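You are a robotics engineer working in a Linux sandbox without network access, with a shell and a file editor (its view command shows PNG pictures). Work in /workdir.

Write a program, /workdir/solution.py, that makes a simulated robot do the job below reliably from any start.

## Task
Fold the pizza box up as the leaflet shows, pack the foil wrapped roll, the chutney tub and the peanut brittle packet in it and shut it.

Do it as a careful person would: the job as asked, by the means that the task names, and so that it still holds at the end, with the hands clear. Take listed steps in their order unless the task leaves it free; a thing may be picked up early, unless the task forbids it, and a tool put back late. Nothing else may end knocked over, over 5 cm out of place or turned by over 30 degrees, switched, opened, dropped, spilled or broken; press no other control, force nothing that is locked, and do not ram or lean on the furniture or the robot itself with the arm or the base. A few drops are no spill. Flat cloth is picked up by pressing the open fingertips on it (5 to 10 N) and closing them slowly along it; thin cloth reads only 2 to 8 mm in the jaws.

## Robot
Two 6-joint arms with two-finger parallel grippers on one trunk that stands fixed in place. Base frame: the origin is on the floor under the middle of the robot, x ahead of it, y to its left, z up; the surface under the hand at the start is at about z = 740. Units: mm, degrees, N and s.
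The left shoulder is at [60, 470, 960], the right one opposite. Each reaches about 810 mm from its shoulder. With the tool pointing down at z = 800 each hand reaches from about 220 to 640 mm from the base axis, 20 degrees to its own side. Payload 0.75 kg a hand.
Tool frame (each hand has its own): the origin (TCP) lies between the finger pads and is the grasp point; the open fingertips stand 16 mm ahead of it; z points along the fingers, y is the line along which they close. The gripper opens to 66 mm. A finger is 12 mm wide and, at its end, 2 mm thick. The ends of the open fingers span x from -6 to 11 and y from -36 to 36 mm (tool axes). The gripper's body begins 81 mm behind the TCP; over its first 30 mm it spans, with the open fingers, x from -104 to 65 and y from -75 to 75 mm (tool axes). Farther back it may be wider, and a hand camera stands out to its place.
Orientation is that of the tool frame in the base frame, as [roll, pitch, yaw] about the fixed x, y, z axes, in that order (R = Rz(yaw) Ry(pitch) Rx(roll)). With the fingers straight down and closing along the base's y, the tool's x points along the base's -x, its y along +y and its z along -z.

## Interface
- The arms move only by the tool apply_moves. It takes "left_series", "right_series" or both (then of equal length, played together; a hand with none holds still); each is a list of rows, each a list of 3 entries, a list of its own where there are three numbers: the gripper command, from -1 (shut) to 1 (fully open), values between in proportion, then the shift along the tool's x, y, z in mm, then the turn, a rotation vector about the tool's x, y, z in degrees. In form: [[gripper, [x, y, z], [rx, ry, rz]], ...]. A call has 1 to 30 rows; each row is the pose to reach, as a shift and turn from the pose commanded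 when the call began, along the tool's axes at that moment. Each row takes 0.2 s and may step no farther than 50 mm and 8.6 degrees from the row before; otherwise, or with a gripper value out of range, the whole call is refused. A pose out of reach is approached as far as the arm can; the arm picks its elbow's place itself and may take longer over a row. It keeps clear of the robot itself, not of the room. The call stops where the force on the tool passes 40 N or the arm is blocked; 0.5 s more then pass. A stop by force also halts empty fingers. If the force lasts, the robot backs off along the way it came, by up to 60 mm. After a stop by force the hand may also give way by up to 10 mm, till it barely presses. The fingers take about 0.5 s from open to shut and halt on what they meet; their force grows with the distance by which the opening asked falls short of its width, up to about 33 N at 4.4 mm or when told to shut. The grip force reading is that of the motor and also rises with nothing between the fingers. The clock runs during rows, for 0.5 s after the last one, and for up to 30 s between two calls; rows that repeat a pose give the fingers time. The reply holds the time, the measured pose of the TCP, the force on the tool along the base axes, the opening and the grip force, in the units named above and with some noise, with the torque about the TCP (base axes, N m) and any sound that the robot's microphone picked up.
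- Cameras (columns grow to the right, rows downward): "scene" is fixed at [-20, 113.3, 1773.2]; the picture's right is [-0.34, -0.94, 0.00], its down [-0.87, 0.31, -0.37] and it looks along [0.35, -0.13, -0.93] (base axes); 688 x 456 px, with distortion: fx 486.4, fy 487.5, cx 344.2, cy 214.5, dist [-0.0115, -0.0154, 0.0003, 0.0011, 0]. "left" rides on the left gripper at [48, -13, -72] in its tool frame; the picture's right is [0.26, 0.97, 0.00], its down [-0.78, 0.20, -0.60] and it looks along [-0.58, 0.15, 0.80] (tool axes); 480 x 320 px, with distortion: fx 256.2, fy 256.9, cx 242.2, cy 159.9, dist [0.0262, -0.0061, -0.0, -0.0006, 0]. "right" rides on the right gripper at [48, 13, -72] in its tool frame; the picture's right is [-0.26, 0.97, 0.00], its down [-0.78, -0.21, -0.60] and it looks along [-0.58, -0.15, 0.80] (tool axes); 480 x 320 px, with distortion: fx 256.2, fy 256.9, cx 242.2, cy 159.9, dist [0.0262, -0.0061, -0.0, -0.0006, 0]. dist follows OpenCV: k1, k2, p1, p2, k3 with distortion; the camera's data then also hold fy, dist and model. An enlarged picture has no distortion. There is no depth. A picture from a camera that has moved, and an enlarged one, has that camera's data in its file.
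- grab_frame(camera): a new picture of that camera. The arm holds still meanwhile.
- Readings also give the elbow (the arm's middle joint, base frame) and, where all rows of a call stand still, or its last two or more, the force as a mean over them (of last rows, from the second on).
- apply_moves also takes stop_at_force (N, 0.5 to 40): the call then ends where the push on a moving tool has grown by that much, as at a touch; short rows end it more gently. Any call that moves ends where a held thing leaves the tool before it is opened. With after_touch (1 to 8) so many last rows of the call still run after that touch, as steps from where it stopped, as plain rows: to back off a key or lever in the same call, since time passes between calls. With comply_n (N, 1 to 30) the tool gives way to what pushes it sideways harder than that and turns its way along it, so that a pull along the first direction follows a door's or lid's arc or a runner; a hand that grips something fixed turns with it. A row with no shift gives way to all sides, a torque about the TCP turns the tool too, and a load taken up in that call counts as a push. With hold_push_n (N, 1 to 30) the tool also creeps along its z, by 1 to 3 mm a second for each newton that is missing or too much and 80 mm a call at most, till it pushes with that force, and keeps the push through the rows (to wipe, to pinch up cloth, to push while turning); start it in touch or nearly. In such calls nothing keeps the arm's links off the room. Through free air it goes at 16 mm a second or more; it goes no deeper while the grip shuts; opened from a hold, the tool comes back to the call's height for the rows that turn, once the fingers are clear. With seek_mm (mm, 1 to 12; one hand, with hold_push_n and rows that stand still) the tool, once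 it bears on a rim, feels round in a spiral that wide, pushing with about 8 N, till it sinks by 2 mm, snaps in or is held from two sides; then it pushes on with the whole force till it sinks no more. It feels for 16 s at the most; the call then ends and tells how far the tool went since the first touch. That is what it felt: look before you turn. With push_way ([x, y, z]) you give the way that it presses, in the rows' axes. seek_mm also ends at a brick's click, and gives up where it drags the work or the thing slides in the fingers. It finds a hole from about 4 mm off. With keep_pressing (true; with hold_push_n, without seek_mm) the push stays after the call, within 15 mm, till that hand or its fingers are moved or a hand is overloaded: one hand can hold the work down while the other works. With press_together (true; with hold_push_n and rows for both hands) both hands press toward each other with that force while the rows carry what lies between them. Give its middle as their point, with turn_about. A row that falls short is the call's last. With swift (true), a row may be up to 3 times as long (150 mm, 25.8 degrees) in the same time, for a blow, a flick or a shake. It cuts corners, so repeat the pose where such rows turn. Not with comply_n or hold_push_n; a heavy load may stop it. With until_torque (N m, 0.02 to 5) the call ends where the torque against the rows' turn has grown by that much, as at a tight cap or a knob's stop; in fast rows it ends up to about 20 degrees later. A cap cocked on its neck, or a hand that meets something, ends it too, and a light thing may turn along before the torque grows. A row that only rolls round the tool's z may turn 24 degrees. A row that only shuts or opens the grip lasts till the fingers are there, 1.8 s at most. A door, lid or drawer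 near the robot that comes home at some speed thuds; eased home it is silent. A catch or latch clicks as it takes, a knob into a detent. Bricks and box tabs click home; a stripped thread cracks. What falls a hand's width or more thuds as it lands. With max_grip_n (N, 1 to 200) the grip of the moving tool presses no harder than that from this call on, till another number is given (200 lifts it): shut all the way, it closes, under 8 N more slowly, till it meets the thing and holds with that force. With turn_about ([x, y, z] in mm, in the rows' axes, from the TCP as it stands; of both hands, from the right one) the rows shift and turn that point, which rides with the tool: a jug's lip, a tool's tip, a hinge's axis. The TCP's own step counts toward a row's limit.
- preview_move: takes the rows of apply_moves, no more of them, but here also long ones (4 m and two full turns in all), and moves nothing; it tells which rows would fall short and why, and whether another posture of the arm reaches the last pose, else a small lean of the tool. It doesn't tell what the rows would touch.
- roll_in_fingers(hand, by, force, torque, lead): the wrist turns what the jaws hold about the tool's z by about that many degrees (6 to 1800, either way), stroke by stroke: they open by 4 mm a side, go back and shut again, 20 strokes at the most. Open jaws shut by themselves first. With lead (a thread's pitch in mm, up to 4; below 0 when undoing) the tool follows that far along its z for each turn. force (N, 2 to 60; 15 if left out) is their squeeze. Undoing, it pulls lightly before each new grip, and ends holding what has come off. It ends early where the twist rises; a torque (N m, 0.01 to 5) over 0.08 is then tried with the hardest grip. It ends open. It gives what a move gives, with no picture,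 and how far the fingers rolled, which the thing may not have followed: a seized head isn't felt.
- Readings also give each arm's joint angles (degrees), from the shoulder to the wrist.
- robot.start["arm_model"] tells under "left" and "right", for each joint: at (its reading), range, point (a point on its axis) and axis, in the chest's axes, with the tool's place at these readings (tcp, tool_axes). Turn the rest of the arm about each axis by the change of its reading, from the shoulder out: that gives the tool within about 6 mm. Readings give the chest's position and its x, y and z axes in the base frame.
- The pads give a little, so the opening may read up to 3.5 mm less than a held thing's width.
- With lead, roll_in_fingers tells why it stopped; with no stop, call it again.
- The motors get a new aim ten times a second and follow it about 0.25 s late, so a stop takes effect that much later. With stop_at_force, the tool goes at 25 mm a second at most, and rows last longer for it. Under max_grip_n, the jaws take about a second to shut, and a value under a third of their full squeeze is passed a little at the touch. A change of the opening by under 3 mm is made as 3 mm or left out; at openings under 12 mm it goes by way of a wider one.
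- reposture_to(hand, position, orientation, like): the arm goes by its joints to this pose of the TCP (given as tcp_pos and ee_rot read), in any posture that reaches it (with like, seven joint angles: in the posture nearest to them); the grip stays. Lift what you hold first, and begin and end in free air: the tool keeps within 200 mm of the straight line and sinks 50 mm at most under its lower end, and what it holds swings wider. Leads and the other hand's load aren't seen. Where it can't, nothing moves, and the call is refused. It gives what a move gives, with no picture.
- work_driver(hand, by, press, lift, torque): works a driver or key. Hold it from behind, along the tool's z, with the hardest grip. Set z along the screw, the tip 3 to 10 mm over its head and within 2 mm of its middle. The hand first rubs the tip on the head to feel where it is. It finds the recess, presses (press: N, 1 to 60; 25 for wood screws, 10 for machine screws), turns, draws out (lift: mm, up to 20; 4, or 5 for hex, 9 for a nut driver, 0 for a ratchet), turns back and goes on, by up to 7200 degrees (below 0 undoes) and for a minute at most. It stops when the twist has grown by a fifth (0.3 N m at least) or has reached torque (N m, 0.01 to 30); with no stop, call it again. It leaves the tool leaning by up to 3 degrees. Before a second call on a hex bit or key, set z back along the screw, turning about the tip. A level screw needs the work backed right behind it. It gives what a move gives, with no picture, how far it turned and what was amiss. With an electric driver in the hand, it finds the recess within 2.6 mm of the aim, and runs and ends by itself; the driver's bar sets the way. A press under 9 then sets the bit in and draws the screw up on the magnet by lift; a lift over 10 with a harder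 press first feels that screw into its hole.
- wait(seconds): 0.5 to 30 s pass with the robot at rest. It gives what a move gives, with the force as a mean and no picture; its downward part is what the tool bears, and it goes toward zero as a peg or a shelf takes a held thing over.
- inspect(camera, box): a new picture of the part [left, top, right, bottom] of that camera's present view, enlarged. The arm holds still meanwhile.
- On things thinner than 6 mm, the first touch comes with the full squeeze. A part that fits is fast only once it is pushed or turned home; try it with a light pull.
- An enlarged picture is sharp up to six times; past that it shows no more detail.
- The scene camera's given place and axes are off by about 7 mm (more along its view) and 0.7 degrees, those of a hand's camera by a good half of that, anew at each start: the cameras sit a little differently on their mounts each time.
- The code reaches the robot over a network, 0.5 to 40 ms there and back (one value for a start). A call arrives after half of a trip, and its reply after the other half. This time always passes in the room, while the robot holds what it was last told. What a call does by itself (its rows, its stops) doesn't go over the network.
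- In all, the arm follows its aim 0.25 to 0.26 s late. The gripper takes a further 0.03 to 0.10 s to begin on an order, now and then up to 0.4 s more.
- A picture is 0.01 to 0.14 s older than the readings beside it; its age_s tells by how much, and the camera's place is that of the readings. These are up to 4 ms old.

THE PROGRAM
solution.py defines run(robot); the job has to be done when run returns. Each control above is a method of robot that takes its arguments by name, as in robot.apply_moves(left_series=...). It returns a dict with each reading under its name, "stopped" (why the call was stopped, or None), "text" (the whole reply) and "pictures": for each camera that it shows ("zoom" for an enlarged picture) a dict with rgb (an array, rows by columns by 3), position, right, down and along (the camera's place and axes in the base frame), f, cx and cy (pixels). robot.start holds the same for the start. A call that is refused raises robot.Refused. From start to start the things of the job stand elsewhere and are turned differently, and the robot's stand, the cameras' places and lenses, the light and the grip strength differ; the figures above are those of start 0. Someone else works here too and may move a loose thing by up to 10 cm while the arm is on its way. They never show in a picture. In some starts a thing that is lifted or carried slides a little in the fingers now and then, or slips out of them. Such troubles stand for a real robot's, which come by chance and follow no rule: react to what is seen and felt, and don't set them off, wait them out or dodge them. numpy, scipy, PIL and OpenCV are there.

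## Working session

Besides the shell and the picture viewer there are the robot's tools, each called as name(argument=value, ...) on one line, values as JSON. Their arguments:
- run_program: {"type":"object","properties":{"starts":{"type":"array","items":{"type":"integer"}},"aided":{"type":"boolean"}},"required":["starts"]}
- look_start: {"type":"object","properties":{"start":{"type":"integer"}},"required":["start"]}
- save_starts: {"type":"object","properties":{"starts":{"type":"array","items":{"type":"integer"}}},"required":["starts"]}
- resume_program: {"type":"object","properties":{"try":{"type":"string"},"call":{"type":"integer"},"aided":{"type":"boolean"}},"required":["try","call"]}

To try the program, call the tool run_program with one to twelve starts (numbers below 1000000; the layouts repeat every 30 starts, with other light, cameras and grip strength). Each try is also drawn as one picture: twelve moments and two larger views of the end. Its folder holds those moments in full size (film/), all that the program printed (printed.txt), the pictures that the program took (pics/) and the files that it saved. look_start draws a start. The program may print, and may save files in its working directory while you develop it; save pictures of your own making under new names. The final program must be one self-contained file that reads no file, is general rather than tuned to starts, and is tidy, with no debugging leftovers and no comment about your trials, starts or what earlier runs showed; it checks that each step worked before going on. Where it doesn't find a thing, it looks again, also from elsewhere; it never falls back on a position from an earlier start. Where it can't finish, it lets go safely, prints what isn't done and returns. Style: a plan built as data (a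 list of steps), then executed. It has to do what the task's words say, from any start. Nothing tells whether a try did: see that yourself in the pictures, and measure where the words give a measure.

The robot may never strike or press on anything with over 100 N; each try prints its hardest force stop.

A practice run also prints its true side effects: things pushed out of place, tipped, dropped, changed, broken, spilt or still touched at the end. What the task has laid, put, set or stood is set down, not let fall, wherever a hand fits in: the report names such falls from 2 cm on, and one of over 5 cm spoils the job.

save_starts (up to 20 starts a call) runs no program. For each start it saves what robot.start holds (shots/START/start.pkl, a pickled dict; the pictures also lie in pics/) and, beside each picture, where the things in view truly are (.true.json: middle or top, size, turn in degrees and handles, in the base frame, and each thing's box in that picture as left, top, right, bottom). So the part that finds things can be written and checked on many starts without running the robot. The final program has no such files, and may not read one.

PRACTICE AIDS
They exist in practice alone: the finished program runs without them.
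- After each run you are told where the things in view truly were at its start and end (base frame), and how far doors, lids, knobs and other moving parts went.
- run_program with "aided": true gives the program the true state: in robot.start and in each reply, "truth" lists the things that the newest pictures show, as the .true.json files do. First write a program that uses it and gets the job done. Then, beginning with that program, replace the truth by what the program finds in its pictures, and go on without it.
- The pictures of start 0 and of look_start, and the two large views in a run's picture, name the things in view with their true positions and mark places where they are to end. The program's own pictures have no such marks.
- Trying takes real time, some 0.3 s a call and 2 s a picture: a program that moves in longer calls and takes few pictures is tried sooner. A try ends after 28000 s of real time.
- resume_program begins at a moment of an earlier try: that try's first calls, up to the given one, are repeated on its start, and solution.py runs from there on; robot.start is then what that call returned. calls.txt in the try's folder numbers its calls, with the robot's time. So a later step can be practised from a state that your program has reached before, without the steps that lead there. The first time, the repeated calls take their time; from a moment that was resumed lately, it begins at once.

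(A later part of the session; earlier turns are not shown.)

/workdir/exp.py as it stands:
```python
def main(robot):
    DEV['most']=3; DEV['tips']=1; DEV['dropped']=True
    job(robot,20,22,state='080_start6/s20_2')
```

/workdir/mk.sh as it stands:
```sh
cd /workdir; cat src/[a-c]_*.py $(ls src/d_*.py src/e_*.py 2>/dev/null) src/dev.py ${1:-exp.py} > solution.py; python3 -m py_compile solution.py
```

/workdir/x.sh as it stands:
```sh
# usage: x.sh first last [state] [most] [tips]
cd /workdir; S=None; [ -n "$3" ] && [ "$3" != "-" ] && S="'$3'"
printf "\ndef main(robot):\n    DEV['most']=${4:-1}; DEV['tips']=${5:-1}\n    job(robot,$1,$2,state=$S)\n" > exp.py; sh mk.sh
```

```bash
cd /workdir && cat src/d_fold.py
```

```text
# ---------------------------------------------------------------- folding

def polar(angle, radius=1.0):
    """Point on a panel folded by this angle, in its crease's frame."""
    return vec(0, radius * np.cos(np.radians(angle)), radius * np.sin(np.radians(angle)))


def leaning(hand, lean, camera_out=True):
    """Tool axes in the box frame: jaws across the box, the hand leaning to its own side."""
    side = SIDE[hand] * Y
    return aim(-Z - side * np.tan(np.radians(lean)), side if camera_out else -side)


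# Starting a flat panel: where along its crease, its depth, the side of the hand's camera, how far behind the crease
# the pinning fingertip stands, the hand's lean, its least tilt, and the angle at which a finger gets under the edge.
Edge = namedtuple("Edge", "hand station length camera stance lean tilt enough")
EDGES = {
    "near side": Edge("right", 0, 50.5, -Y, 9, 0, 18, 10),
    "far side": Edge("right", -50, 50.5, -Y, 9, 0, 18, 10),
    "inner": Edge("left", 0, 47.7, -X, 2, -25, 38, 14),
    "near wing": Edge("right", -240, 42.6, -Y, 9, 0, 18, 11),
    "far wing": Edge("right", -240, 42.6, -Y, 9, 0, 18, 11),
    "flap": Edge("right", 0, 43, -X, 9, 0, 18, 12),
}
# Folding it over: how the left hand pins the box (spot, lean, opening), where and with which tool axes the right one
# pushes, to what angle and how hard, and the angle to which the card then springs back.
Fold = namedtuple("Fold", "pin station axes end force rest")
FOLDS = {
    "near side": Fold(((15, 45), 45, 60), -15, leaning("right", 35), 146, 16, 83),
    "far side": Fold(((-15, 45), 45, 60), -15, leaning("right", 35), 146, 16, 83),
    "near wing": Fold(((15, -190), 40, 44), -252, leaning("right", 35), 158, 8, 89),
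    "far wing": Fold(((-15, -190), 40, 44), -252, leaning("right", 35), 158, 8, 89),
    "flap": Fold(((0, -185), 40, 44), 0, spin(X, 30) @ DOWN, 104, 4, 60),
}
LEVEL = -2.4      # tilt of the jaws at which the outer fingertip is just off the table


class Folder(Body):
    """Strokes of the fingers on the box, at the pose and the crease angles that it is believed to have."""

    def crease(self, name, station):
        """Frame at a point of a crease: x along it, y out to the unfolded panel's edge, z the way the panel rises."""
        parent, point, axis, _ = PANELS[name]
        local = pose(vec(*point, CARD / 2) + station * np.abs(axis), np.c_[axis, np.cross(Z, axis), Z])
        return self.belief.box @ panel_poses(self.belief.angles)[parent] @ local

    def raised(self, hand, *shift):
        """Waypoint shifted from the hand's goal along the box's axes, as far as that is within reach."""
        return To(self.drawn_in(hand, pose(self.belief.box[:3, :3] @ shift) @ self.goal(hand)))

    def pin(self, hand, spot, lean, opening=60.0, force=24.0):
        """Press the box onto the table with both fingertips."""
        R, B = leaning(hand, lean, lean > 42), self.belief.box
        self.reach(hand, To(B @ finger(R, vec(*spot, 14)), opening))
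        self.go(hand, To(B @ finger(R, vec(*spot, 6))), To(push=-force * Z), pace=6)
        tips(self, hand, 'pin')

    def unpin(self, hand):
        self.go(hand, To(push=FREE), self.raised(hand, 0, 0, 10), pace=8)
        self.go(hand, self.raised(hand, 0, 0, 80))

    def drag(self, hand, target):
        """Slide the box over the table under the fingertips. It follows their turn only while it slides, so they
        go in small circles on the way."""
        B = self.belief.box
        self.pin(hand, (np.clip(305 - B[0, 3], 0, 45), 0), 20, JAW, 16)
        held, (far, turn) = inv(B) @ self.goal(hand), gap(B, target)
        there = apply(target @ inv(B) @ self.tool(hand), TIP)
        circles = round(max(0, turn / 7 - far / 150))
        way = [pose(spin(Z, 360 * circles * t) @ X * min(18, 72 * circles * min(t, 1 - t))) @ blend(B, target, t) @ held
               for t in np.linspace(0, 1, 12 * circles + 2)]
        wiping = dict(pace=10, hold_push_n=7, push_way=(-self.goal(hand)[2, :3]).tolist())
        self.go(hand, *[To()] * 4, *map(To, way), To(), **wiping)
        for _ in range(5):
            tips(self, hand, 'dragged')
            miss = (there - apply(self.tool(hand), TIP)) * (1, 1, 0)
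            if np.linalg.norm(miss) < 3:
                break
            self.go(hand, To(pose(miss) @ self.goal(hand)), To(), **wiping)
        self.arms[hand].rough = True
        self.unpin(hand)
        self.belief.put(target)

    def slide_by_front(self, hand, target):
        """Take the box by its finished front wall and slide it to a pose."""
        B, grip = self.belief.box, finger(DOWN, vec(0, 83.2, 30))
        self.reach(hand, To(B @ grip, 34), 20)
        self.settle(hand)
        self.go(hand, To(jaw=0), To(), To())
        self.go(hand, To(target @ grip), To(), pace=12)
        self.go(hand, To(jaw=34), To(), To(), To(target @ pose(60 * Z) @ grip))
        self.belief.put(target)

    def lift_edge(self, name):
        """Pin the card behind a crease with one fingertip, grip the flat panel's edge with the other and tilt the
        hand, so that the edge stays raised."""
        hand, station, length, camera, stance, lean, least, _ = EDGES[name]
        rest, F = max(0.0, self.belief.angles[name]), self.crease(name, station)
        side, outward = np.sign(F[:3, 0] @ camera), F[:3, 1]
        R = spin(Y, -side * lean) @ aim(-Z, side * X)

        def at(tilt, jaw, height=0.0):
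            return F @ finger(spin(X, tilt) @ R, vec(0, -stance, height + CARD / 2), jaw, -np.sign(R[1, 1]))

        def span(tilt):
            rise = np.sin(np.radians(rest - LEVEL)) + stance / length * np.sin(np.radians(tilt - LEVEL))
            return length * np.sqrt(1 - rise ** 2) + stance * np.cos(np.radians(tilt))

        def slant():
            across = self.tool(hand)[:3, 1]
            return np.degrees(np.arcsin(across[2] * np.sign(across @ outward)))

        def stage(tilt, squeeze=7.0):
            jaw = span(tilt) + slack
            return To(at(tilt, jaw), min(jaw - squeeze, JAW))

        level, slack, snug = LEVEL, 0.0, span(LEVEL)
        wide = min(JAW, snug + 7)
        self.reach(hand, To(at(level, wide, 8), wide))
        self.settle(hand)
        self.go(hand, To(at(level, wide)), To(push=-7 * Z), pace=6)
        self.go(hand, To(at(level, snug), snug), To(), To(push=-22 * Z - 3 * outward), pace=6)
        for _ in range(3):
            if abs(slant() - LEVEL) < 0.35:
                break
            level -= slant() - LEVEL
            self.go(hand, To(at(level, snug)))
        self.go(hand, stage(level, 10), To(), To())
        tips(self, hand, f'grip {snug:.1f}')
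        slack = np.clip(self.width(hand) - snug, -5, 2)
        top = max(least, np.interp(rest, (0, 5, 12), (18, 27, 36)))
        self.go(hand, stage(top / 2), stage(top), *[To()] * 5, pace=8)
        tips(self, hand, f'{top:.0f} {span(top) + slack:.1f}')
        self.go(hand, stage(top / 2), stage(top / 2, -5), To(push=FREE), pace=10)
        self.go(hand, self.raised(hand, 0, 0, 10), self.raised(hand, 0, 0, 75))

    def press_over(self, hand, name):
        """Fold a raised panel past upright with one finger and let the crease set."""
        (_, station, R, end, force, _), length = FOLDS[name], EDGES[name].length
        F = self.crease(name, station)
        R = spin(X, -4) @ F[:3, :3].T @ self.belief.box[:3, :3] @ R
        outer, start = np.sign(R[1, 1]), self.belief.angles[name]
        lowest, face = 0.5 + 5 * abs(R[2, 0]), min(90, np.degrees(np.arctan2(-R[2, 2], -R[1, 2])))

        def at(angle, out=0.0, up=0.0):
            edge, jaw = polar(angle, length), np.interp(angle, (50, 90), (JAW, 36))
            tip = polar(angle, length - 11)
            if angle < face:
                tip = edge - polar(face, np.clip((edge[2] - lowest) / polar(face)[2], 0, 11))
            tip += polar(angle - 90, CARD / 2) + out * Y + polar(face, up)
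            push = np.interp(angle, (40, 70), (-7, 0)) * Y
            push += polar(angle + 90, np.interp(angle, (40, end - 20, end), (0, min(5, force), force)))
            return To(F @ finger(R, tip, jaw, outer), jaw, F[:3, :3] @ push * (out == 0))

        self.reach(hand, at(start, 7, 50))
        self.go(hand, at(start, 7, 8))
        self.settle(hand)
        self.go(hand, at(start, 7), at(start), To(), pace=4)
        tips(self, hand, 'start')
        self.go(hand, *[at(angle) for angle in np.arange(end, start, -6)[::-1]], pace=8)
        self.dwell()
        tips(self, hand, 'over')
        free = min(80, FOLDS[name].rest)
        self.go(hand, *[at(angle) for angle in np.linspace(end, free, 5)], at(free, 6, 45), pace=14)

    def fold_ear(self, hand, s):
        """The outer finger turns an ear in, low down; the inner one takes over and the jaws pinch it to its wall."""
        e, B, R = SIDE[hand], self.belief.box, leaning(hand, 25)
        root = apply(panel_poses(self.belief.angles)[SIDES[s] + " side"], (s * 94, e * 83.2, CARD / 2))

        def at(outer, inner, out, up=0.0):
            return To(B @ finger(R, root + vec(-s * (outer + inner) / 2, e * out, up)), inner - outer)

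        self.reach(hand, at(-15, 35, 33))
        self.go(hand, at(10, 60, 34), at(25, 75, 26), at(31, 78, 12), at(29, 78, -6), at(19, 34, -6), pace=7)
        self.go(hand, at(18, 33, 12), at(-22, 33, 12), pace=4)
        tips(self, hand, 'swap')
        self.go(hand, at(-23, 38, -8), at(-22, 35, -28), at(-3, 25, -30), pace=7)
        self.dwell()
        tips(self, hand, 'pinch')
        self.go(hand, at(-20, 44, -25), at(-20, 44, 8), at(-20, 44, 8, 60), pace=14)

    def across_front(self, outer, tilt, jaw=JAW, push=FREE):
        """Waypoint with the jaws across the front wall: the outer fingertip at this y and z, the hand leaning out."""
        B = self.belief.box
        return To(B @ finger(spin(X, -tilt) @ DOWN, vec(25, *outer), jaw, 1), jaw, B[:3, :3] @ push)

    def on_front(self, angle, radius, jaw=JAW, force=0.0):
        point = vec(0, 86.5, CARD / 2) + polar(angle, radius) + polar(angle - 90, CARD / 2)
        return self.across_front(point[1:], 45, jaw, polar(angle + 90, force))

    def loosen_front(self, hand):
        """Lift the front wall by the raised edge of its inner wall, so that it stays off the table."""
        def at(y, z):
            return self.across_front((y, z), 30)

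        def bent(front, inner):
            return at(*apply(panel_poses(dict(front=front, top=10, inner=inner))["inner"], (0, 184, 0))[1:])

        self.reach(hand, at(202, 14))
        self.settle(hand)
        self.go(hand, at(202, 5), at(181, 5), at(178, 20), bent(15, 30), bent(30, 42), bent(42, 46), pace=6)
        self.dwell()
        tips(self, hand, 'lifted')
        self.go(hand, bent(25, 35), bent(10, 22), at(205, 35), pace=10)

    def curl_inner(self, hand):
        """Fold the inner wall far over the front wall, which the other hand holds down."""
        B, R = self.belief.box, leaning(hand, 40)

        def at(y, z, push=FREE):
            return To(B @ finger(R, vec(0, y, z)), JAW, B[:3, :3] @ push)

        def bent(angle):
            off = CARD / 2 + 4.5 * abs(polar(angle - 140)[2])
            point = vec(0, 144.2, 2.8) + polar(angle, 38) + polar(angle - 90, off)
            return at(*point[1:], polar(angle + 90, np.interp(angle, (30, 150), (1, 4))))

        self.reach(hand, at(206, 15))
        self.settle(hand)
        self.go(hand, at(206, 6), at(186, 6), pace=6)
        tips(self, hand, 'under')
        self.go(hand, *map(bent, range(26, 157, 10)), pace=6)
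        self.dwell()
        tips(self, hand, 'curl')
        self.go(hand, *map(bent, (130, 105, 80)), at(175, 60), pace=10)

    def raise_front(self, hand):
        """Wedge a finger under the front wall and stand it up against the ears."""
        at = self.across_front
        self.reach(hand, at((158, 12), 45))
        self.settle(hand)
        self.go(hand, at((158, 3), 45), at((156, 2), 45, push=-4 * Z), at((132, 2), 45, push=-4 * Z), pace=5)
        tips(self, hand, 'under')
        self.go(hand, *[self.on_front(angle, 40, force=4) for angle in (20, 45, 65, 92)], pace=6)
        self.dwell(4)
        tips(self, hand, 'up')
        self.go(hand, self.on_front(65, 42), self.on_front(35, 48), pace=10)
        self.go(hand, self.raised(hand, 0, 40, 50))

    def hold_sides(self, hand):
        """Lay the fingers on the back ears and press: that stands both side walls upright and pins the box."""
        R, B = leaning(hand, 55, False), self.belief.box
        self.reach(hand, To(B @ finger(R, vec(0, -60, 62)), JAW))
        self.settle(hand)
        self.go(hand, To(B @ finger(R, vec(0, -60, 45))), To(push=-12 * Z), pace=5)
        self.go(hand, To(jaw=58), To(jaw=52), To(jaw=46), To(push=-20 * Z), pace=5)
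        tips(self, hand, 'hold')

    def roll_front(self, hand):
        """One finger holds the front wall upright; the other turns the inner wall down over the ears."""
        def spanning(top, inner, height, down):
            outer = vec(0, 87.9, height)
            across = outer - apply(panel_poses(dict(front=90, top=top, inner=inner))["inner"], (0, 181, 0))
            tilt = np.degrees(np.arctan2(-across[2], across[1]))
            return self.across_front(outer[1:], tilt, np.linalg.norm(across), vec(0, -3, -down))

        start = self.on_front(35, 48)
        self.reach(hand, start._replace(pose=pose((0, 40, 50)) @ start.pose), 200)
        self.go(hand, start, pace=15)
        self.go(hand, self.on_front(55, 47), self.on_front(72, 43, force=2), self.on_front(90, 38, force=3),
                self.on_front(90, 38, jaw=48, force=3), pace=5)
        tips(self, hand, 'up')
        for stage in ((3, 85, 36, 0), (5, 102, 33, 1), (8, 120, 29, 3), (12, 138, 24, 5), (25, 140, 20, 6)):
            self.go(hand, spanning(*stage), pace=5)
            tips(self, hand, stage)
        self.go(hand, self.across_front((87.9, 18), 0, 12, -6 * Z), To(self.across_front((87.9, 18), 0, 9).pose, 0),
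                To(), To())
        self.dwell(4)
        tips(self, hand, 'shut')

    def bear_on_rim(self, hand, goal, most):
        """Press down harder step by step until the force passes `most` or the fingers slip off; then lift them."""
        for force in range(18, 40, 5):
            self.go(hand, To(goal, push=-force * Z), *[To()] * 5, pace=4)
            tips(self, hand, force)
            slipped = apply(self.tool(hand), TIP)[2] < TABLE + 46
            if slipped or np.linalg.norm(self.reply[hand + "_contact_force"]) > most:
                break
        self.dwell(4)
        tips(self, hand, 'pressed')
        self.go(hand, To(push=FREE), self.raised(hand, 0, 0, 16), pace=8)

    def press_rim(self, hand):
        """Press the rim of the double wall, which the other hand spans. Tells whether both tabs have clicked."""
        B, R = self.belief.box, aim(vec(0.45, 0.2, -1), -Y)

        def at(y, z, force=0.0):
            return To(B @ finger(R, vec(-55, y, z)), 0, -force * Z)

        self.go(hand, To(B @ finger(R, vec(-60, 10, 110)), 0, FREE, True), at(83, 80), at(83, 66))
        self.heard = ""
        for y, grip in ((83.5, 3), (85.5, 5), (81.5, 2)):
            self.go(hand, at(y, 66), pace=6)
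            self.settle(hand)
            self.go(hand, at(y, 57), at(y, 56, 10), pace=4)
            tips(self, hand, 'touch')
            self.go(OTHER[hand], To(), To(), To(), max_grip_n=grip)
            self.bear_on_rim(hand, at(y, 54).pose, 32)
            if self.heard.count("click") >= 2:
                break
            self.go(OTHER[hand], To(), To(), To(), max_grip_n=200)
        self.go(hand, self.raised(hand, 0, -90, 25))
        return self.heard.count("click") >= 2

    def seat_rim(self, hand):
        """Press the finished front wall's rim down with a fingertip over each tab."""
        def at(z):
            return self.belief.box @ finger(leaning(hand, -14), vec(0, 83.5, z))

        self.reach(hand, To(at(66), JAW))
        self.settle(hand)
        self.go(hand, To(at(57)), To(at(56), push=-10 * Z), pace=4)
        self.bear_on_rim(hand, at(54), 27)
        self.go(hand, self.raised(hand, 0, 0, 50))

    def hold_rim(self, hand):
        """Lay the fingers on the front wall's rim and press."""
        R, B = leaning(hand, 55, False), self.belief.box
        self.reach(hand, To(B @ finger(R, vec(0, 76, 66)), 56))
        self.settle(hand)
        self.go(hand, To(B @ finger(R, vec(0, 76, 56))), To(push=-20 * Z), pace=5)
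        tips(self, hand, 'rim')

    def lift_lid(self, hand):
        """Take the flat lid by a wing and swing it up with the back wall, so that it stays off the table."""
        B, grip = self.belief.box, finger(leaning(hand, 40, False), vec(-77, -222, 27))

        def at(angle):
            return To(B @ panel_poses(dict(back=angle))["lid"] @ grip)

        self.reach(hand, To(B @ grip @ pose(-55 * Z), 26))
        self.go(hand, at(0))
        self.settle(hand)
        self.go(hand, To(jaw=0), To(), To())
        tips(self, hand, 'wing')
        self.go(hand, *[at(angle) for angle in np.linspace(0, 60, 7)], pace=12)
        self.dwell()
        tips(self, hand, 'up')
        self.go(hand, at(45), at(30), To(jaw=26), To(), To(), pace=12)
        self.go(hand, To(self.goal(hand) @ pose(-55 * Z)))

    def on_lid(self, hand, back, lid, station=-283.0, off=3.0):
        """Waypoint with both fingertips on the outside of the lid."""
        B, T = self.belief.box, panel_poses(dict(back=back, lid=lid))["lid"]
        R = leaning(hand, np.interp(back + lid, (20, 60), (50, 60)), False)
        return To(B @ finger(R, apply(T, (0, station, -off))), 50)

    def push_lid(self, hand, stages):
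        """Get behind the open lid and push it through these stages of back wall angle, lid angle and station."""
        back, lid = self.belief.angles["back"], self.belief.angles["lid"]
        self.reach(hand, self.on_lid(hand, back, lid, -355, 0 if back + lid < 40 else 40))
        self.go(hand, self.on_lid(hand, back, lid, -335, 22), self.on_lid(hand, back, lid, off=22), pace=12)
        self.go(hand, *[self.on_lid(hand, *stage) for stage in stages if stage[0] + stage[1] > back + lid + 10], pace=10)
        tips(self, hand, 'pushed')

    def tucking(self, lid, flap, down=28.0, above=0.0):
        """Waypoint with one fingertip on the lid and the other on its flap."""
        B, poses = self.belief.box, panel_poses(dict(back=90, lid=lid, flap=flap))
        front = apply(poses["flap"], (0, -300 - down, 0))
        across = front - apply(poses["lid"], (0, -270, 0))
        R, jaw = spin(X, np.degrees(np.arctan2(across[2], across[1]))) @ DOWN, np.linalg.norm(across)
        return To(B @ finger(R, front + above * Z, jaw, 1), jaw)

    def tuck_flap(self):
        """The left hand takes the lowered lid over and tucks its flap in while the right one backs the box."""
        B, flap, R = self.belief.box, self.belief.angles["flap"], leaning("right", 50, False)
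        self.go("left", self.tucking(64, flap, above=40)._replace(by_joints=True), self.tucking(64, flap, above=8),
                max_grip_n=20)
        self.go("left", self.tucking(68, flap), pace=6)
        tips(self, 'left', 'take')
        self.go("right", self.raised("right", 0, -90, 10), To(B @ finger(R, vec(0, -115, 44)), 50))
        self.go("right", To(B @ finger(R, vec(0, -91, 44))), pace=6)
        for stage in ((70, 75), (71, 92), (72, 112), (76, 108, 26), (80, 104, 22)):
            self.go("left", self.tucking(*stage), pace=5)
            tips(self, 'left', stage)
        self.go("left", To(B @ finger(DOWN, vec(0, 35, 76), 50, -1), 50), To(B @ finger(DOWN, vec(0, 35, 56), 50, -1)),
                To(push=-8 * Z), pace=5)
        self.dwell()
        tips(self, 'left', 'press')
        self.go("right", self.raised("right", 0, -60, 20))
        self.unpin("left")
```

```bash
cd /workdir && sed -n 1,290p src/e_job.py
```

```text
# ---------------------------------------------------------------- the job

# Where the box may lie for a piece of work, so that the hands reach it and clear the robot's plate: the least, best
# and most x of its middle line at the station worked on, and the same for the y of its floor.
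Berth = namedtuple("Berth", "station x y")
BERTHS = {
    "inner": Berth(0, (345, 375, 382), (-88, -77, -62)),
    "near side": Berth(0, (367, 377, 394), (-110, -77, -55)),
    "far side": Berth(-30, (325, 372, 388), (-110, -74, -62)),
    "ears": Berth(0, (352, 366, 380), (-88, -72, -50)),
    "front": Berth(60, (355, 367, 379), (-86, -72, -58)),
    "near wing": Berth(-245, (366, 375, 387), (50, 61, 78)),
    "far wing": Berth(-245, (325, 368, 388), (42, 56, 75)),
    "flap": Berth(-245, (335, 370, 388), (42, 52, 78)),
    "lid": Berth(-220, (360, 371, 388), (32, 42, 55)),
}
PARKED = 182.0      # items beyond this y are out of the way
GENTLE = 5          # N of grip on the food
SPACES = {ROLL: (0, -40, 0), TUB: (36, 24, 0), PACKET: (-35, 24, 90)}      # x, y and turn in the box
SEARCH = (400, 130), (400, 330), (270, 250), (530, 230), (280, 40), (520, 20), (400, -90)
TRAY = {"near side": 89.5, "far side": 89.5, "front": 89.5, "top": 90, "inner": 90,
        "near front ear": 90, "far front ear": 90}
LID_UP = (35, 0), (50, 0), (70, 4), (88, 10)
LID_DOWN = (90, 25, -270), (90, 40, -250), (90, 52, -232), (90, 64, -218)


def footprint(item, where, ends=0.0, sides=0.0):
    length, breadth = item.size[0] / 2 + ends, item.size[1] / 2 + sides
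    return apply(where, [(length, breadth, 0), (-length, breadth, 0), (-length, -breadth, 0), (length, -breadth, 0)])


def turned(where, turns):
    return [where @ pose(R=spin(Z, turn)) for turn in turns]


def holds(most_lean):
    """Tool poses, in an item's frame, with the jaws across it; the plainest first."""
    ways = product((0, 15, -15, 30, -30, 40, -40), (0, 12, -12, 20, -20))
    for lean, tilt in sorted(ways, key=lambda way: abs(way[0]) + 2 * abs(way[1])):
        if abs(lean) <= most_lean:
            R = spin(Y, lean) @ spin(X, tilt) @ DOWN
            yield finger(R, vec(0, 0, 13 + abs(tilt) / 3 + abs(lean) / 20) + 7 * R[:, 2])


def clearance(tool, opening, obstacles):
    """The least gap between these points and the wedge that the fingers span."""
    x, y, z = apply(inv(tool), obstacles).T
    back = TIP[2] - z
    return np.max([abs(x - TIP[0]) - 5 - 0.36 * back, abs(y) - opening / 2 - 2 - 0.31 * back, -back], axis=0).min(initial=99)


# How to move an item: its pose, the hold on it, the opening with which the fingers come down, and its new pose.
Way = namedtuple("Way", "where hold opening target")
Held = namedtuple("Held", "taken_at width")


class Worker(Folder):
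    """The steps. Each makes one attempt, begins and ends with the hands at rest, and tells whether it worked."""

    def __init__(self, robot):
        super().__init__(robot)
        self.locked, self.held, self.dropped = False, None, False
        self.outcomes, self.leeway = [], np.zeros(3)

    def angle(self, crease):
        return self.belief.angles[crease]

    def foresee(self, *outcomes):
        """Note what the next stroke may make of the creases, the likeliest first: angles, or angles with spreads."""
        self.outcomes = outcomes

    def look(self, close=None, shift=6):
        """Find the box anew, and tell from the foreseen outcomes the one that has come about.
        close: a hand and the y, in the box, at which its camera is to look too."""
        belief, views = self.belief, []
        belief.loosen(shift, shift / 3)
        if close:
            hand, y = close
            R = belief.box[:3, :3] @ leaning(hand, 10)
            views = [view for view in [self.view_from(hand, apply(belief.box, (0, y, 25)), R, 260)] if view]
            self.rest(hand)
        before = belief.x, belief.P
        for wide in (False, True):
            scene = self.picture("scene") if wide else self.enlarged(belief.outline(), 15 + shift)
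            results = []
            for rank, guess in enumerate(self.outcomes or [{}]):
                belief.x, belief.P = before[0].copy(), before[1].copy()
                for crease, angle in guess.items():
                    belief.expect(crease, *np.r_[angle, 8][:2])
                belief.find_box(scene, range(-45, 46, 3) if wide else range(-shift // 6 * 3, shift // 2 + 1, 3))
                fits = [belief.see_box(view, 10) for view in [scene] + views]
                results.append((np.mean(fits) - 0.01 * rank, fits, belief.x, belief.P))
            _, fits, belief.x, belief.P = max(results, key=lambda result: result[0])
            looked(self, [scene] + views, before, self.outcomes, results)
            if fits[0] > 0.5:
                self.outcomes = []
                return
        raise Trouble("the box is not in sight")

    def find_blank(self):
        self.rest(*HANDS)
        self.overview = self.picture("scene")
        self.belief.put(pose((370, -100, TABLE)))
        if self.belief.find_box(self.overview, range(-180, 180, 3)) < 0.45:
            return False
        self.leaflet = leaflet_points(self.overview, self.belief.eye(self.overview))
        self.look(shift=12)
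        return True

    def calibrate(self, views):
        """Look at the blank with both hands' cameras, which tells the errors of the arms and of all cameras."""
        good = dict.fromkeys(HANDS, 0)
        for hand, y in (("left", 120), ("right", -140)):
            s = SIDE[hand]
            for turn, lean in views:
                R = spin(X, -s * lean) @ spin(Z, -s * turn) @ DOWN
                view = self.view_from(hand, np.maximum(apply(self.belief.box, (0, y, 0)), (330, -400, 0)), R)
                if view:
                    self.belief.see_fingers(view, self.read(hand))
                    before = self.belief.x.copy(), self.belief.P.copy()
                    fit = self.belief.see_box(view, 30)
                    calibrated(self, view, before, fit)
                    if fit < 0.6:
                        self.belief.x, self.belief.P = before
                    good[hand] += fit >= 0.6
            self.rest(hand)
        self.look()
        self.leaflet = leaflet_points(self.overview, self.belief.eye(self.overview))
        return min(good.values()) >= 2

    # ------------------------------------------------------------ items

    def survey(self):
        """A fresh picture of the whole table, and the items seen in it."""
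        view = self.overview = self.picture("scene")
        found = {item: spot(item, view, self.belief.eye(view)) for item in ITEMS}
        return {item: where for item, where in found.items() if where is not None}

    def locate(self, item):
        """Where an item is, and where the others are; if need be the hand's camera searches the table."""
        found = self.survey()
        if item not in found:
            glimpse = spot(item, self.overview, self.belief.eye(self.overview), roughly=True)
            for x, y in SEARCH if glimpse is None else [glimpse[:2, 3]]:
                view = self.view_from("left", vec(x, y, TABLE), spin(X, -10) @ spin(Z, -30) @ DOWN, 320)
                where = view and spot(item, view, self.belief.eye(view))
                if where is not None or glimpse is not None:
                    found[item] = glimpse if where is None else where
                    break
            self.rest("left")
        if item not in found:
            raise Trouble(f"the {item.name} is not in sight")
        return found.pop(item), found

    def obstacles(self, others):
        """Points along the raised edges of the box and the upper edges of the other items."""
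        edges = apply(self.belief.box, placed_edges(panel_poses(self.belief.angles))[0])
        tops = [footprint(item, pose(item.size[2] * Z) @ where) for item, where in others.items()]
        return np.vstack([edges[edges[:, 2] > TABLE + 15]]
                         + [np.linspace(a, b, 24) for top in tops for a, b in zip(top, np.roll(top, 1, 0))])

    def way_to_carry(self, item, where, others, targets, most_lean):
        """The plainest way, with room for the fingers, for the left hand to take an item to one of the targets."""
        obstacles, breadth = self.obstacles(others), item.size[1]
        takes = product(holds(most_lean), (min(JAW, breadth + 22), breadth + 10),
                        turned(where, range(0, 360, 30 if item is TUB else 180)))
        for hold, opening, option in sorted(takes, key=lambda t: -min(4, clearance(t[2] @ t[0], t[1], obstacles))):
            if self.can("left", option @ hold, pose(70 * Z) @ option @ hold):
                for target in targets:
                    if (gap(option, target)[1] < 110 and clearance(target @ hold, breadth + 6, obstacles) > 0
                            and self.can("left", *[blend(option, target, t) @ hold for t in (0, 0.5, 1)])):
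                        return Way(option, hold, opening, target)
        return None

    def look_at(self, item, where, hold):
        """The item's pose as the hand's camera sees it from just above the hold, turned as little as may be."""
        for distance, turn, roughly in ((200, 0, False), (250, 15, False), (220, -20, False), (230, 0, True)):
            view = self.view_from("left", where[:3, 3] + 15 * Z, spin(Z, turn) @ (where @ hold)[:3, :3], distance)
            seen = view and spot(item, view, self.belief.eye(view), roughly)
            spotted(self, item, view, where, seen)
            if seen is not None:
                options = [pose(seen[:3, 3], where[:3, :3])] if item is TUB else turned(seen, (0, 180))
                return min(options, key=lambda option: gap(option, where)[1])
        raise Trouble(f"the {item.name} is not where it was")

    def route(self, start, target):
        """Poses for an item on its way: low, but over the box's walls where it comes near them."""
        stops = [blend(start, target, share) for share in np.linspace(0, 1, 9)]
        near = [self.locked and gap(stop, self.belief.box)[0] < 185 for stop in stops]
        return [pose((68 if any(near[max(0, i - 1):i + 2]) else 32) * Z) @ stop for i, stop in enumerate(stops)]

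    def carry(self, item, way):
        """Take an item and set it down at its target."""
        seen, hold = self.look_at(item, way.where, way.hold), way.hold
        if gap(seen, way.where)[0] > 25:
            raise Trouble(f"the {item.name} has been moved")
        self.go("left", To(pose(60 * Z) @ seen @ hold, way.opening), To(seen @ hold @ pose(-25 * Z)), max_grip_n=GENTLE)
        self.settle("left")
        self.go("left", To(seen @ hold), pace=8)
        self.settle("left", 2)
        self.go("left", To(jaw=0), To(), To())
        tips(self, 'left', 'took')
        if not item.size[2] - 6 < self.width("left") < item.size[1] + 5:
            raise Trouble(f"the fingers missed the {item.name}")
        self.held = Held(seen @ hold, self.width("left"))
        path = [To(stop @ hold) for stop in self.route(seen, way.target)]
        self.go("left", *path, To(pose(12 * Z) @ way.target @ hold), pace=20, carrying=True)
        self.settle("left", 2, carrying=True)
        self.set_down(way.target @ hold)
        self.rest("left")

    def set_down(self, goal):
        self.go("left", To(pose(-1 * Z) @ goal), To(), pace=4, carrying=True)
        tips(self, 'left', 'down')
        if not self.is_holding():
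            raise Trouble("what was carried has slipped from the fingers")
        self.go("left", To(jaw=self.held.width + 10), To(), To(), To())
        self.held, self.dropped = None, False
        self.go("left", To(self.goal("left") @ pose(-25 * Z)), pace=10)
        self.go("left", self.raised("left", 0, 0, 50))

    def is_holding(self):
        return self.width("left") > self.held.width - 8

    def parking_places(self, item, where):
        """Free places beside the working place, the nearest first."""
        step, view = 4.0, self.overview
        free = is_table(*view.from_above(self.belief.eye(view), TABLE, step)).astype(np.uint8)
        cv2.fillConvexPoly(free, cells(footprint(item, where, 16, 16), step).round().astype(np.int32), 1)
        found = []
        for room in (30, 18):
            for turn in range(0, 90 if item is TUB else 180, 45):
                lying = pose(R=spin(Z, turn))
                corners = footprint(item, lying, room if item is TUB else 10, room)[:, 1::-1] / step + 25
                stencil = cv2.fillConvexPoly(np.zeros((51, 51), np.uint8), corners.round().astype(np.int32), 1)
                points = places(cv2.erode(free, stencil, borderValue=0), step)
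                points = points[(points[:, 1] + footprint(item, lying)[:, 1].min() > PARKED + 6) & (points[:, 0] > 270)
                                & (np.linalg.norm(points - self.chains["left"].points[1][:2], axis=1) < 550)]
                if len(points):
                    costs = np.linalg.norm(points - where[:2, 3], axis=1) + 10 * (30 - room)
                    found.append((costs.min(), *points[costs.argmin()], turn))
        return [place for _, x, y, turn in sorted(found)
                for place in turned(pose((x, y, TABLE)), range(turn, turn + 360, 90 if item is TUB else 180))]

    def park(self, item, where, others):
        way = self.way_to_carry(item, where, others, self.parking_places(item, where), 40)
        if way is None:
            raise Trouble(f"there is no way to put the {item.name} aside")
        self.carry(item, way)

    def clear_away(self, item):
        """See to it that an item lies outside the working place."""
        for last in (False, True):
            where, others = self.locate(item)
            corners = footprint(item, where)
            if corners[:, 1].min() > PARKED - 6 * last or corners[:, 0].min() > 545:
                return True
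            if not last:
                self.park(item, where, others)
        return False

    def is_packed(self, item, where):
        inside = apply(inv(self.belief.box), footprint(item, where, *[-8 * (item is TUB)] * 2))
        return np.all(inside[:, :2] > (-72, -78)) and np.all(inside[:, :2] < (72, 70))

    def recover(self, item):
        """Put an item that has slipped from the fingers aside. If it lies against the box, slide that away first."""
        offset = apply(inv(self.belief.box), self.locate(item)[0][:3, 3])
        wall = np.abs(offset).argmax()
        if 85 < abs(offset[wall]) < 135:
            self.drag("left", self.belief.box @ pose(-55 * np.sign(offset[wall]) * np.eye(3)[wall]))
            self.rest("left")
            self.look(shift=30)
        self.park(item, *self.locate(item))

    def pack(self, item):
        if self.dropped:
            self.recover(item)
        self.place_box("lid")
        where, others = self.locate(item)
        x, y, turn = SPACES[item]
        way = self.way_to_carry(item, where, others, turned(self.belief.box @ pose((x, y, CARD)), (turn, turn + 180)), 15)
        if way is None:
            self.park(item, where, others)
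            return False
        self.carry(item, way)
        self.look()
        return self.is_packed(item, self.locate(item)[0])
```

```bash
cd /workdir && sed -n 291,540p src/e_job.py
```

```text
    # ------------------------------------------------------------ the box

    def place_box(self, work):
        """Bring the box to where the hands have room for the work: between the robot's plate and the leaflet."""
        station, across, along = BERTHS[work]
        (least, x, most), (low, y, high) = np.array([across, along]) + self.leeway[:2, None]
        if work.startswith("far"):
            most = min(most, self.leaflet_foot(y + FOLDS[work].station - 110, y + FOLDS[work].station + 30) - 160)
        target = pose((min(x, most - 7), y, TABLE))
        for _ in range(5):
            B, turn = self.belief.box, abs(np.degrees(self.belief.x[Belief.BOX][5]))
            if least <= apply(B, station * Y)[0] <= most and low <= B[1, 3] <= high and turn < 5:
                return True
            if self.locked:
                self.slide_by_front("left", target)
            else:
                self.drag("right", blend(B, target, min(1, 45 / max(1, turn))))
            self.rest(*HANDS)
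            self.look(shift=30)
        raise Trouble("the box does not slide into place")

    def move_on(self):
        """Slide the box to where the left hand reaches its lid."""
        return all(self.clear_away(item) for item in ITEMS) and self.place_box("near wing")

    def start_edge(self, name):
        edge = EDGES[name]
        for _ in range(5):
            if self.angle(name) >= edge.enough:
                break
            self.place_box(name)
            self.foresee({name: (self.angle(name) + 8, 10)})
            self.lift_edge(name)
            self.look((edge.hand, self.crease_y(name)))
        return self.angle(name) >= edge.enough

    def crease_y(self, name):
        return PANELS[name][1][1] * 1.08 or EDGES[name].station

    def fold_up(self, name):
        if not self.start_edge(name):
            return False
        fold = FOLDS[name]
        self.place_box(name)
        self.pin("left", *fold.pin)
        self.look(shift=3)
        self.foresee(*[{name: angle} for angle in (fold.rest, self.angle(name), 35, 60)])
        self.press_over("right", name)
        self.rest("right")
        self.unpin("left")
        self.rest("left")
        self.look(("right", self.crease_y(name)))
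        return self.angle(name) > fold.rest - 7

    def fold_ears(self, end):
        hand, (spot, lean) = ("left", ((0, -28), 20)) if end == "front" else ("right", ((0, 45), 45))
        ears = {s: f"{SIDES[s]} {end} ear" for s in SIDES}
        self.place_box("ears")
        self.pin(OTHER[hand], spot, lean)
        self.look(shift=3)
        sides = {name + " side": (self.angle(name + " side"), 3) for name in SIDES.values()}
        self.foresee(*[{ears[1]: (far, 4), ears[-1]: (near, 4), **sides} for far, near in product((85, 5, 45), repeat=2)])
        for s, ear in ears.items():
            if self.angle(ear) < 70:
                self.fold_ear(hand, s)
        self.rest(hand)
        self.unpin(OTHER[hand])
        self.rest(OTHER[hand])
        self.look((hand, SIDE[hand] * 105))
        return min(self.angle(ear) for ear in ears.values()) > 70

    def bend_front(self):
        """Give the creases of the front wall and its inner wall a lasting bend."""
        self.place_box("front")
        if self.angle("front") < 5:
            self.pin("right", (0, -28), 20)
            self.look(shift=3)
            inner = self.angle("inner")
            self.foresee(dict(front=20, inner=max(inner, 20)), dict(front=(1, 2), inner=inner), dict(front=35, inner=inner))
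            self.loosen_front("left")
            self.rest("left")
            self.unpin("right")
            self.rest("right")
            self.look()
        if self.angle("front") >= 5 and self.angle("inner") < 70:
            self.foresee(*[dict(front=8, top=(2, 2), inner=inner) for inner in (83, 55, self.angle("inner"))])
            self.pin("right", (0, 102), 45, 0)
            self.curl_inner("left")
            self.rest("left")
            self.unpin("right")
            self.rest("right")
            self.look(("left", 150))
        return self.angle("front") >= 5 and self.angle("inner") >= 70

    def front_up(self):
        self.place_box("front")
        self.pin("right", (0, -28), 20)
        self.look(shift=3)
        self.foresee(dict(front=49), dict(front=self.angle("front")), dict(front=28))
        self.raise_front("left")
        self.look(("left", 120), 3)
        self.unpin("right")
        self.rest("right")
        return self.angle("front") > 38

    def lock_front(self):
        if not self.locked:
            self.place_box("front")
            self.look(shift=3)
        self.foresee({name: (angle, 0.5) for name, angle in TRAY.items()}, dict(front=55, top=40, inner=90),
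                     dict(front=50, top=(5, 4), inner=85))
        if not self.locked:
            self.hold_sides("right")
            self.roll_front("left")
            self.unpin("right")
            self.locked = self.press_rim("right")
            self.rest("right")
            self.go("left", To(jaw=30), To(push=FREE), To(), self.raised("left", 0, 0, 70))
        self.look(("left", 100))
        self.locked = self.locked and self.angle("front") > 85
        return self.locked

    def back_up(self):
        self.place_box("lid")
        self.pin("left", (0, 10), 20)
        self.look(shift=3)
        if self.angle("back") < 12:
            self.foresee(dict(back=18, lid=(-1, 2)), dict(back=(0, 1), lid=(0, 1)))
            self.lift_lid("right")
            self.rest("right")
            self.look(shift=3)
        if self.angle("back") >= 12:
            self.foresee(dict(back=42, lid=(0, 4)), dict(back=self.angle("back")))
            self.push_lid("right", LID_UP)
            self.dwell()
            self.go("right", *[self.on_lid("right", back, 2) for back in (70, 50, 38)], pace=14)
            self.go("right", self.on_lid("right", 38, 2, -350), self.raised("right", 0, -90, 90))
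            self.rest("right")
        self.unpin("left")
        self.rest("left")
        self.look(shift=3)
        return self.angle("back") > 30

    def shut(self):
        self.place_box("lid")
        self.hold_rim("left")
        self.look(shift=3)
        ajar = dict(back=53, lid=57, flap=self.angle("flap")), {name: self.angle(name) for name in ("back", "lid")}
        self.foresee(dict(back=(90, 1), lid=(62, 4)), *ajar)
        self.push_lid("right", LID_UP + LID_DOWN)
        self.go("left", To(push=FREE), self.raised("left", 0, 0, 5), pace=8)
        self.go("left", self.raised("left", 0, 70, 10), self.raised("left", 0, 180, 140))
        self.look(shift=4)
        self.foresee(dict(back=(88, 2), lid=(92, 3), flap=(88, 1)), *ajar, dict(back=85, lid=75, flap=(90, 3)))
        self.tuck_flap()
        self.rest(*HANDS)
        self.dwell(5)
        self.look(("left", 40))
        return self.is_shut()

    def is_shut(self):
        return self.angle("back") > 83 and self.angle("back") + self.angle("lid") > 176

    def seat_tabs(self):
        """The front wall's tabs ease up in their slots as the box is handled; press them home again."""
        if not self.is_shut() and not self.shut():
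            return False
        self.foresee(*[dict(back=(back, 2), lid=(lid, 3)) for back, lid in ((88, 92), (85, 75), (53, 57))])
        self.seat_rim("left")
        self.rest("left")
        self.look(shift=3)
        return self.is_shut()

    def withdraw(self):
        """After trouble: put back what is held, let go of the card and clear the hands."""
        if self.held and self.is_holding():
            taken_at = self.held.taken_at
            self.go("left", self.raised("left", 0, 0, taken_at[2, 3] + 68 - self.goal("left")[2, 3]),
                    To(pose(68 * Z) @ taken_at), To(pose(10 * Z) @ taken_at), pace=16)
            self.set_down(taken_at)
        self.held, self.dropped = None, self.dropped or self.held is not None
        for hand in HANDS[::-1]:
            if self.goal(hand)[2, 3] < TABLE + 150:
                back = self.drawn_in(hand, self.goal(hand) @ pose(-70 * Z))
                self.go(hand, To(jaw=min(JAW, self.width(hand) + 12), push=FREE), To(), To(back), pace=14)
            self.rest(hand)


Step = namedtuple("Step", "what do arguments tries")
PLAN = [
    Step("find the blank", Worker.find_blank, (), 3),
    Step("check the arms against the cameras", Worker.calibrate, ([(60, 0), (90, 25), (0, 10)],), 3),
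    *[Step(f"put the {item.name} out of the way", Worker.clear_away, (item,), 5) for item in ITEMS],
    Step("slide the blank into place", Worker.place_box, ("inner",), 3),
    Step("check the arms at the working place", Worker.calibrate, ([(90, 35), (140, 10), (0, 25)],), 3),
    Step("loosen the inner wall", Worker.start_edge, ("inner",), 3),
    Step("fold the near side up", Worker.fold_up, ("near side",), 4),
    Step("fold the far side up", Worker.fold_up, ("far side",), 4),
    Step("turn the back ears in", Worker.fold_ears, ("back",), 3),
    Step("turn the front ears in", Worker.fold_ears, ("front",), 3),
    Step("bend the creases of the front wall", Worker.bend_front, (), 4),
    Step("fold the front wall up", Worker.front_up, (), 3),
    Step("fold the inner wall down into its slots", Worker.lock_front, (), 4),
    Step("slide the box on", Worker.move_on, (), 5),
    Step("fold the near wing in", Worker.fold_up, ("near wing",), 4),
    Step("fold the far wing in", Worker.fold_up, ("far wing",), 4),
    Step("fold the flap in", Worker.fold_up, ("flap",), 4),
    Step("fold the back wall up", Worker.back_up, (), 3),
    *[Step(f"pack the {item.name}", Worker.pack, (item,), 6) for item in ITEMS],
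    Step("shut the lid", Worker.shut, (), 4),
    Step("press the front wall's tabs home", Worker.seat_tabs, (), 3),
]


def attempt(worker, step):
    """Make a step's attempts; gives None if one worked, else what went wrong last."""
    worker.leeway = np.zeros(3)
    for _ in range(step.tries):
        begin(worker, step)
        try:
            if step.do(worker, *step.arguments):
                return None
            trouble = "it did not come out right"
        except Trouble as error:
            trouble = str(error)
            troubled(worker, error)
            if isinstance(error, OutOfReach):
                worker.leeway += 10 * error.remedy
            try:
                worker.withdraw()
                worker.look(shift=30)
            except Trouble as error:
                trouble += f"; then {error}"
                troubled(worker, error)
    return trouble


def run(robot):
    worker = Worker(robot)
    for i, step in enumerate(PLAN):
        trouble = attempt(worker, step)
        if trouble:
            print(f"Could not {step.what}: {trouble}.")
            print("Not done:", "; ".join(left.what for left in PLAN[i:]))
            return
    print("The box is folded, packed and shut.")
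```

```bash
cd /workdir && cp -r src bak/src085 && sh x.sh 0 24 - 9 && tail -5 solution.py
```

```text
    if worst[0]<DEV.get('clear',9): LOG('   CLEAR',b.robot.n+1,'%.0f at %d/%d'%(*worst,n))

def main(robot):
    DEV['most']=9; DEV['tips']=1
    job(robot,0,24,state=None)
```

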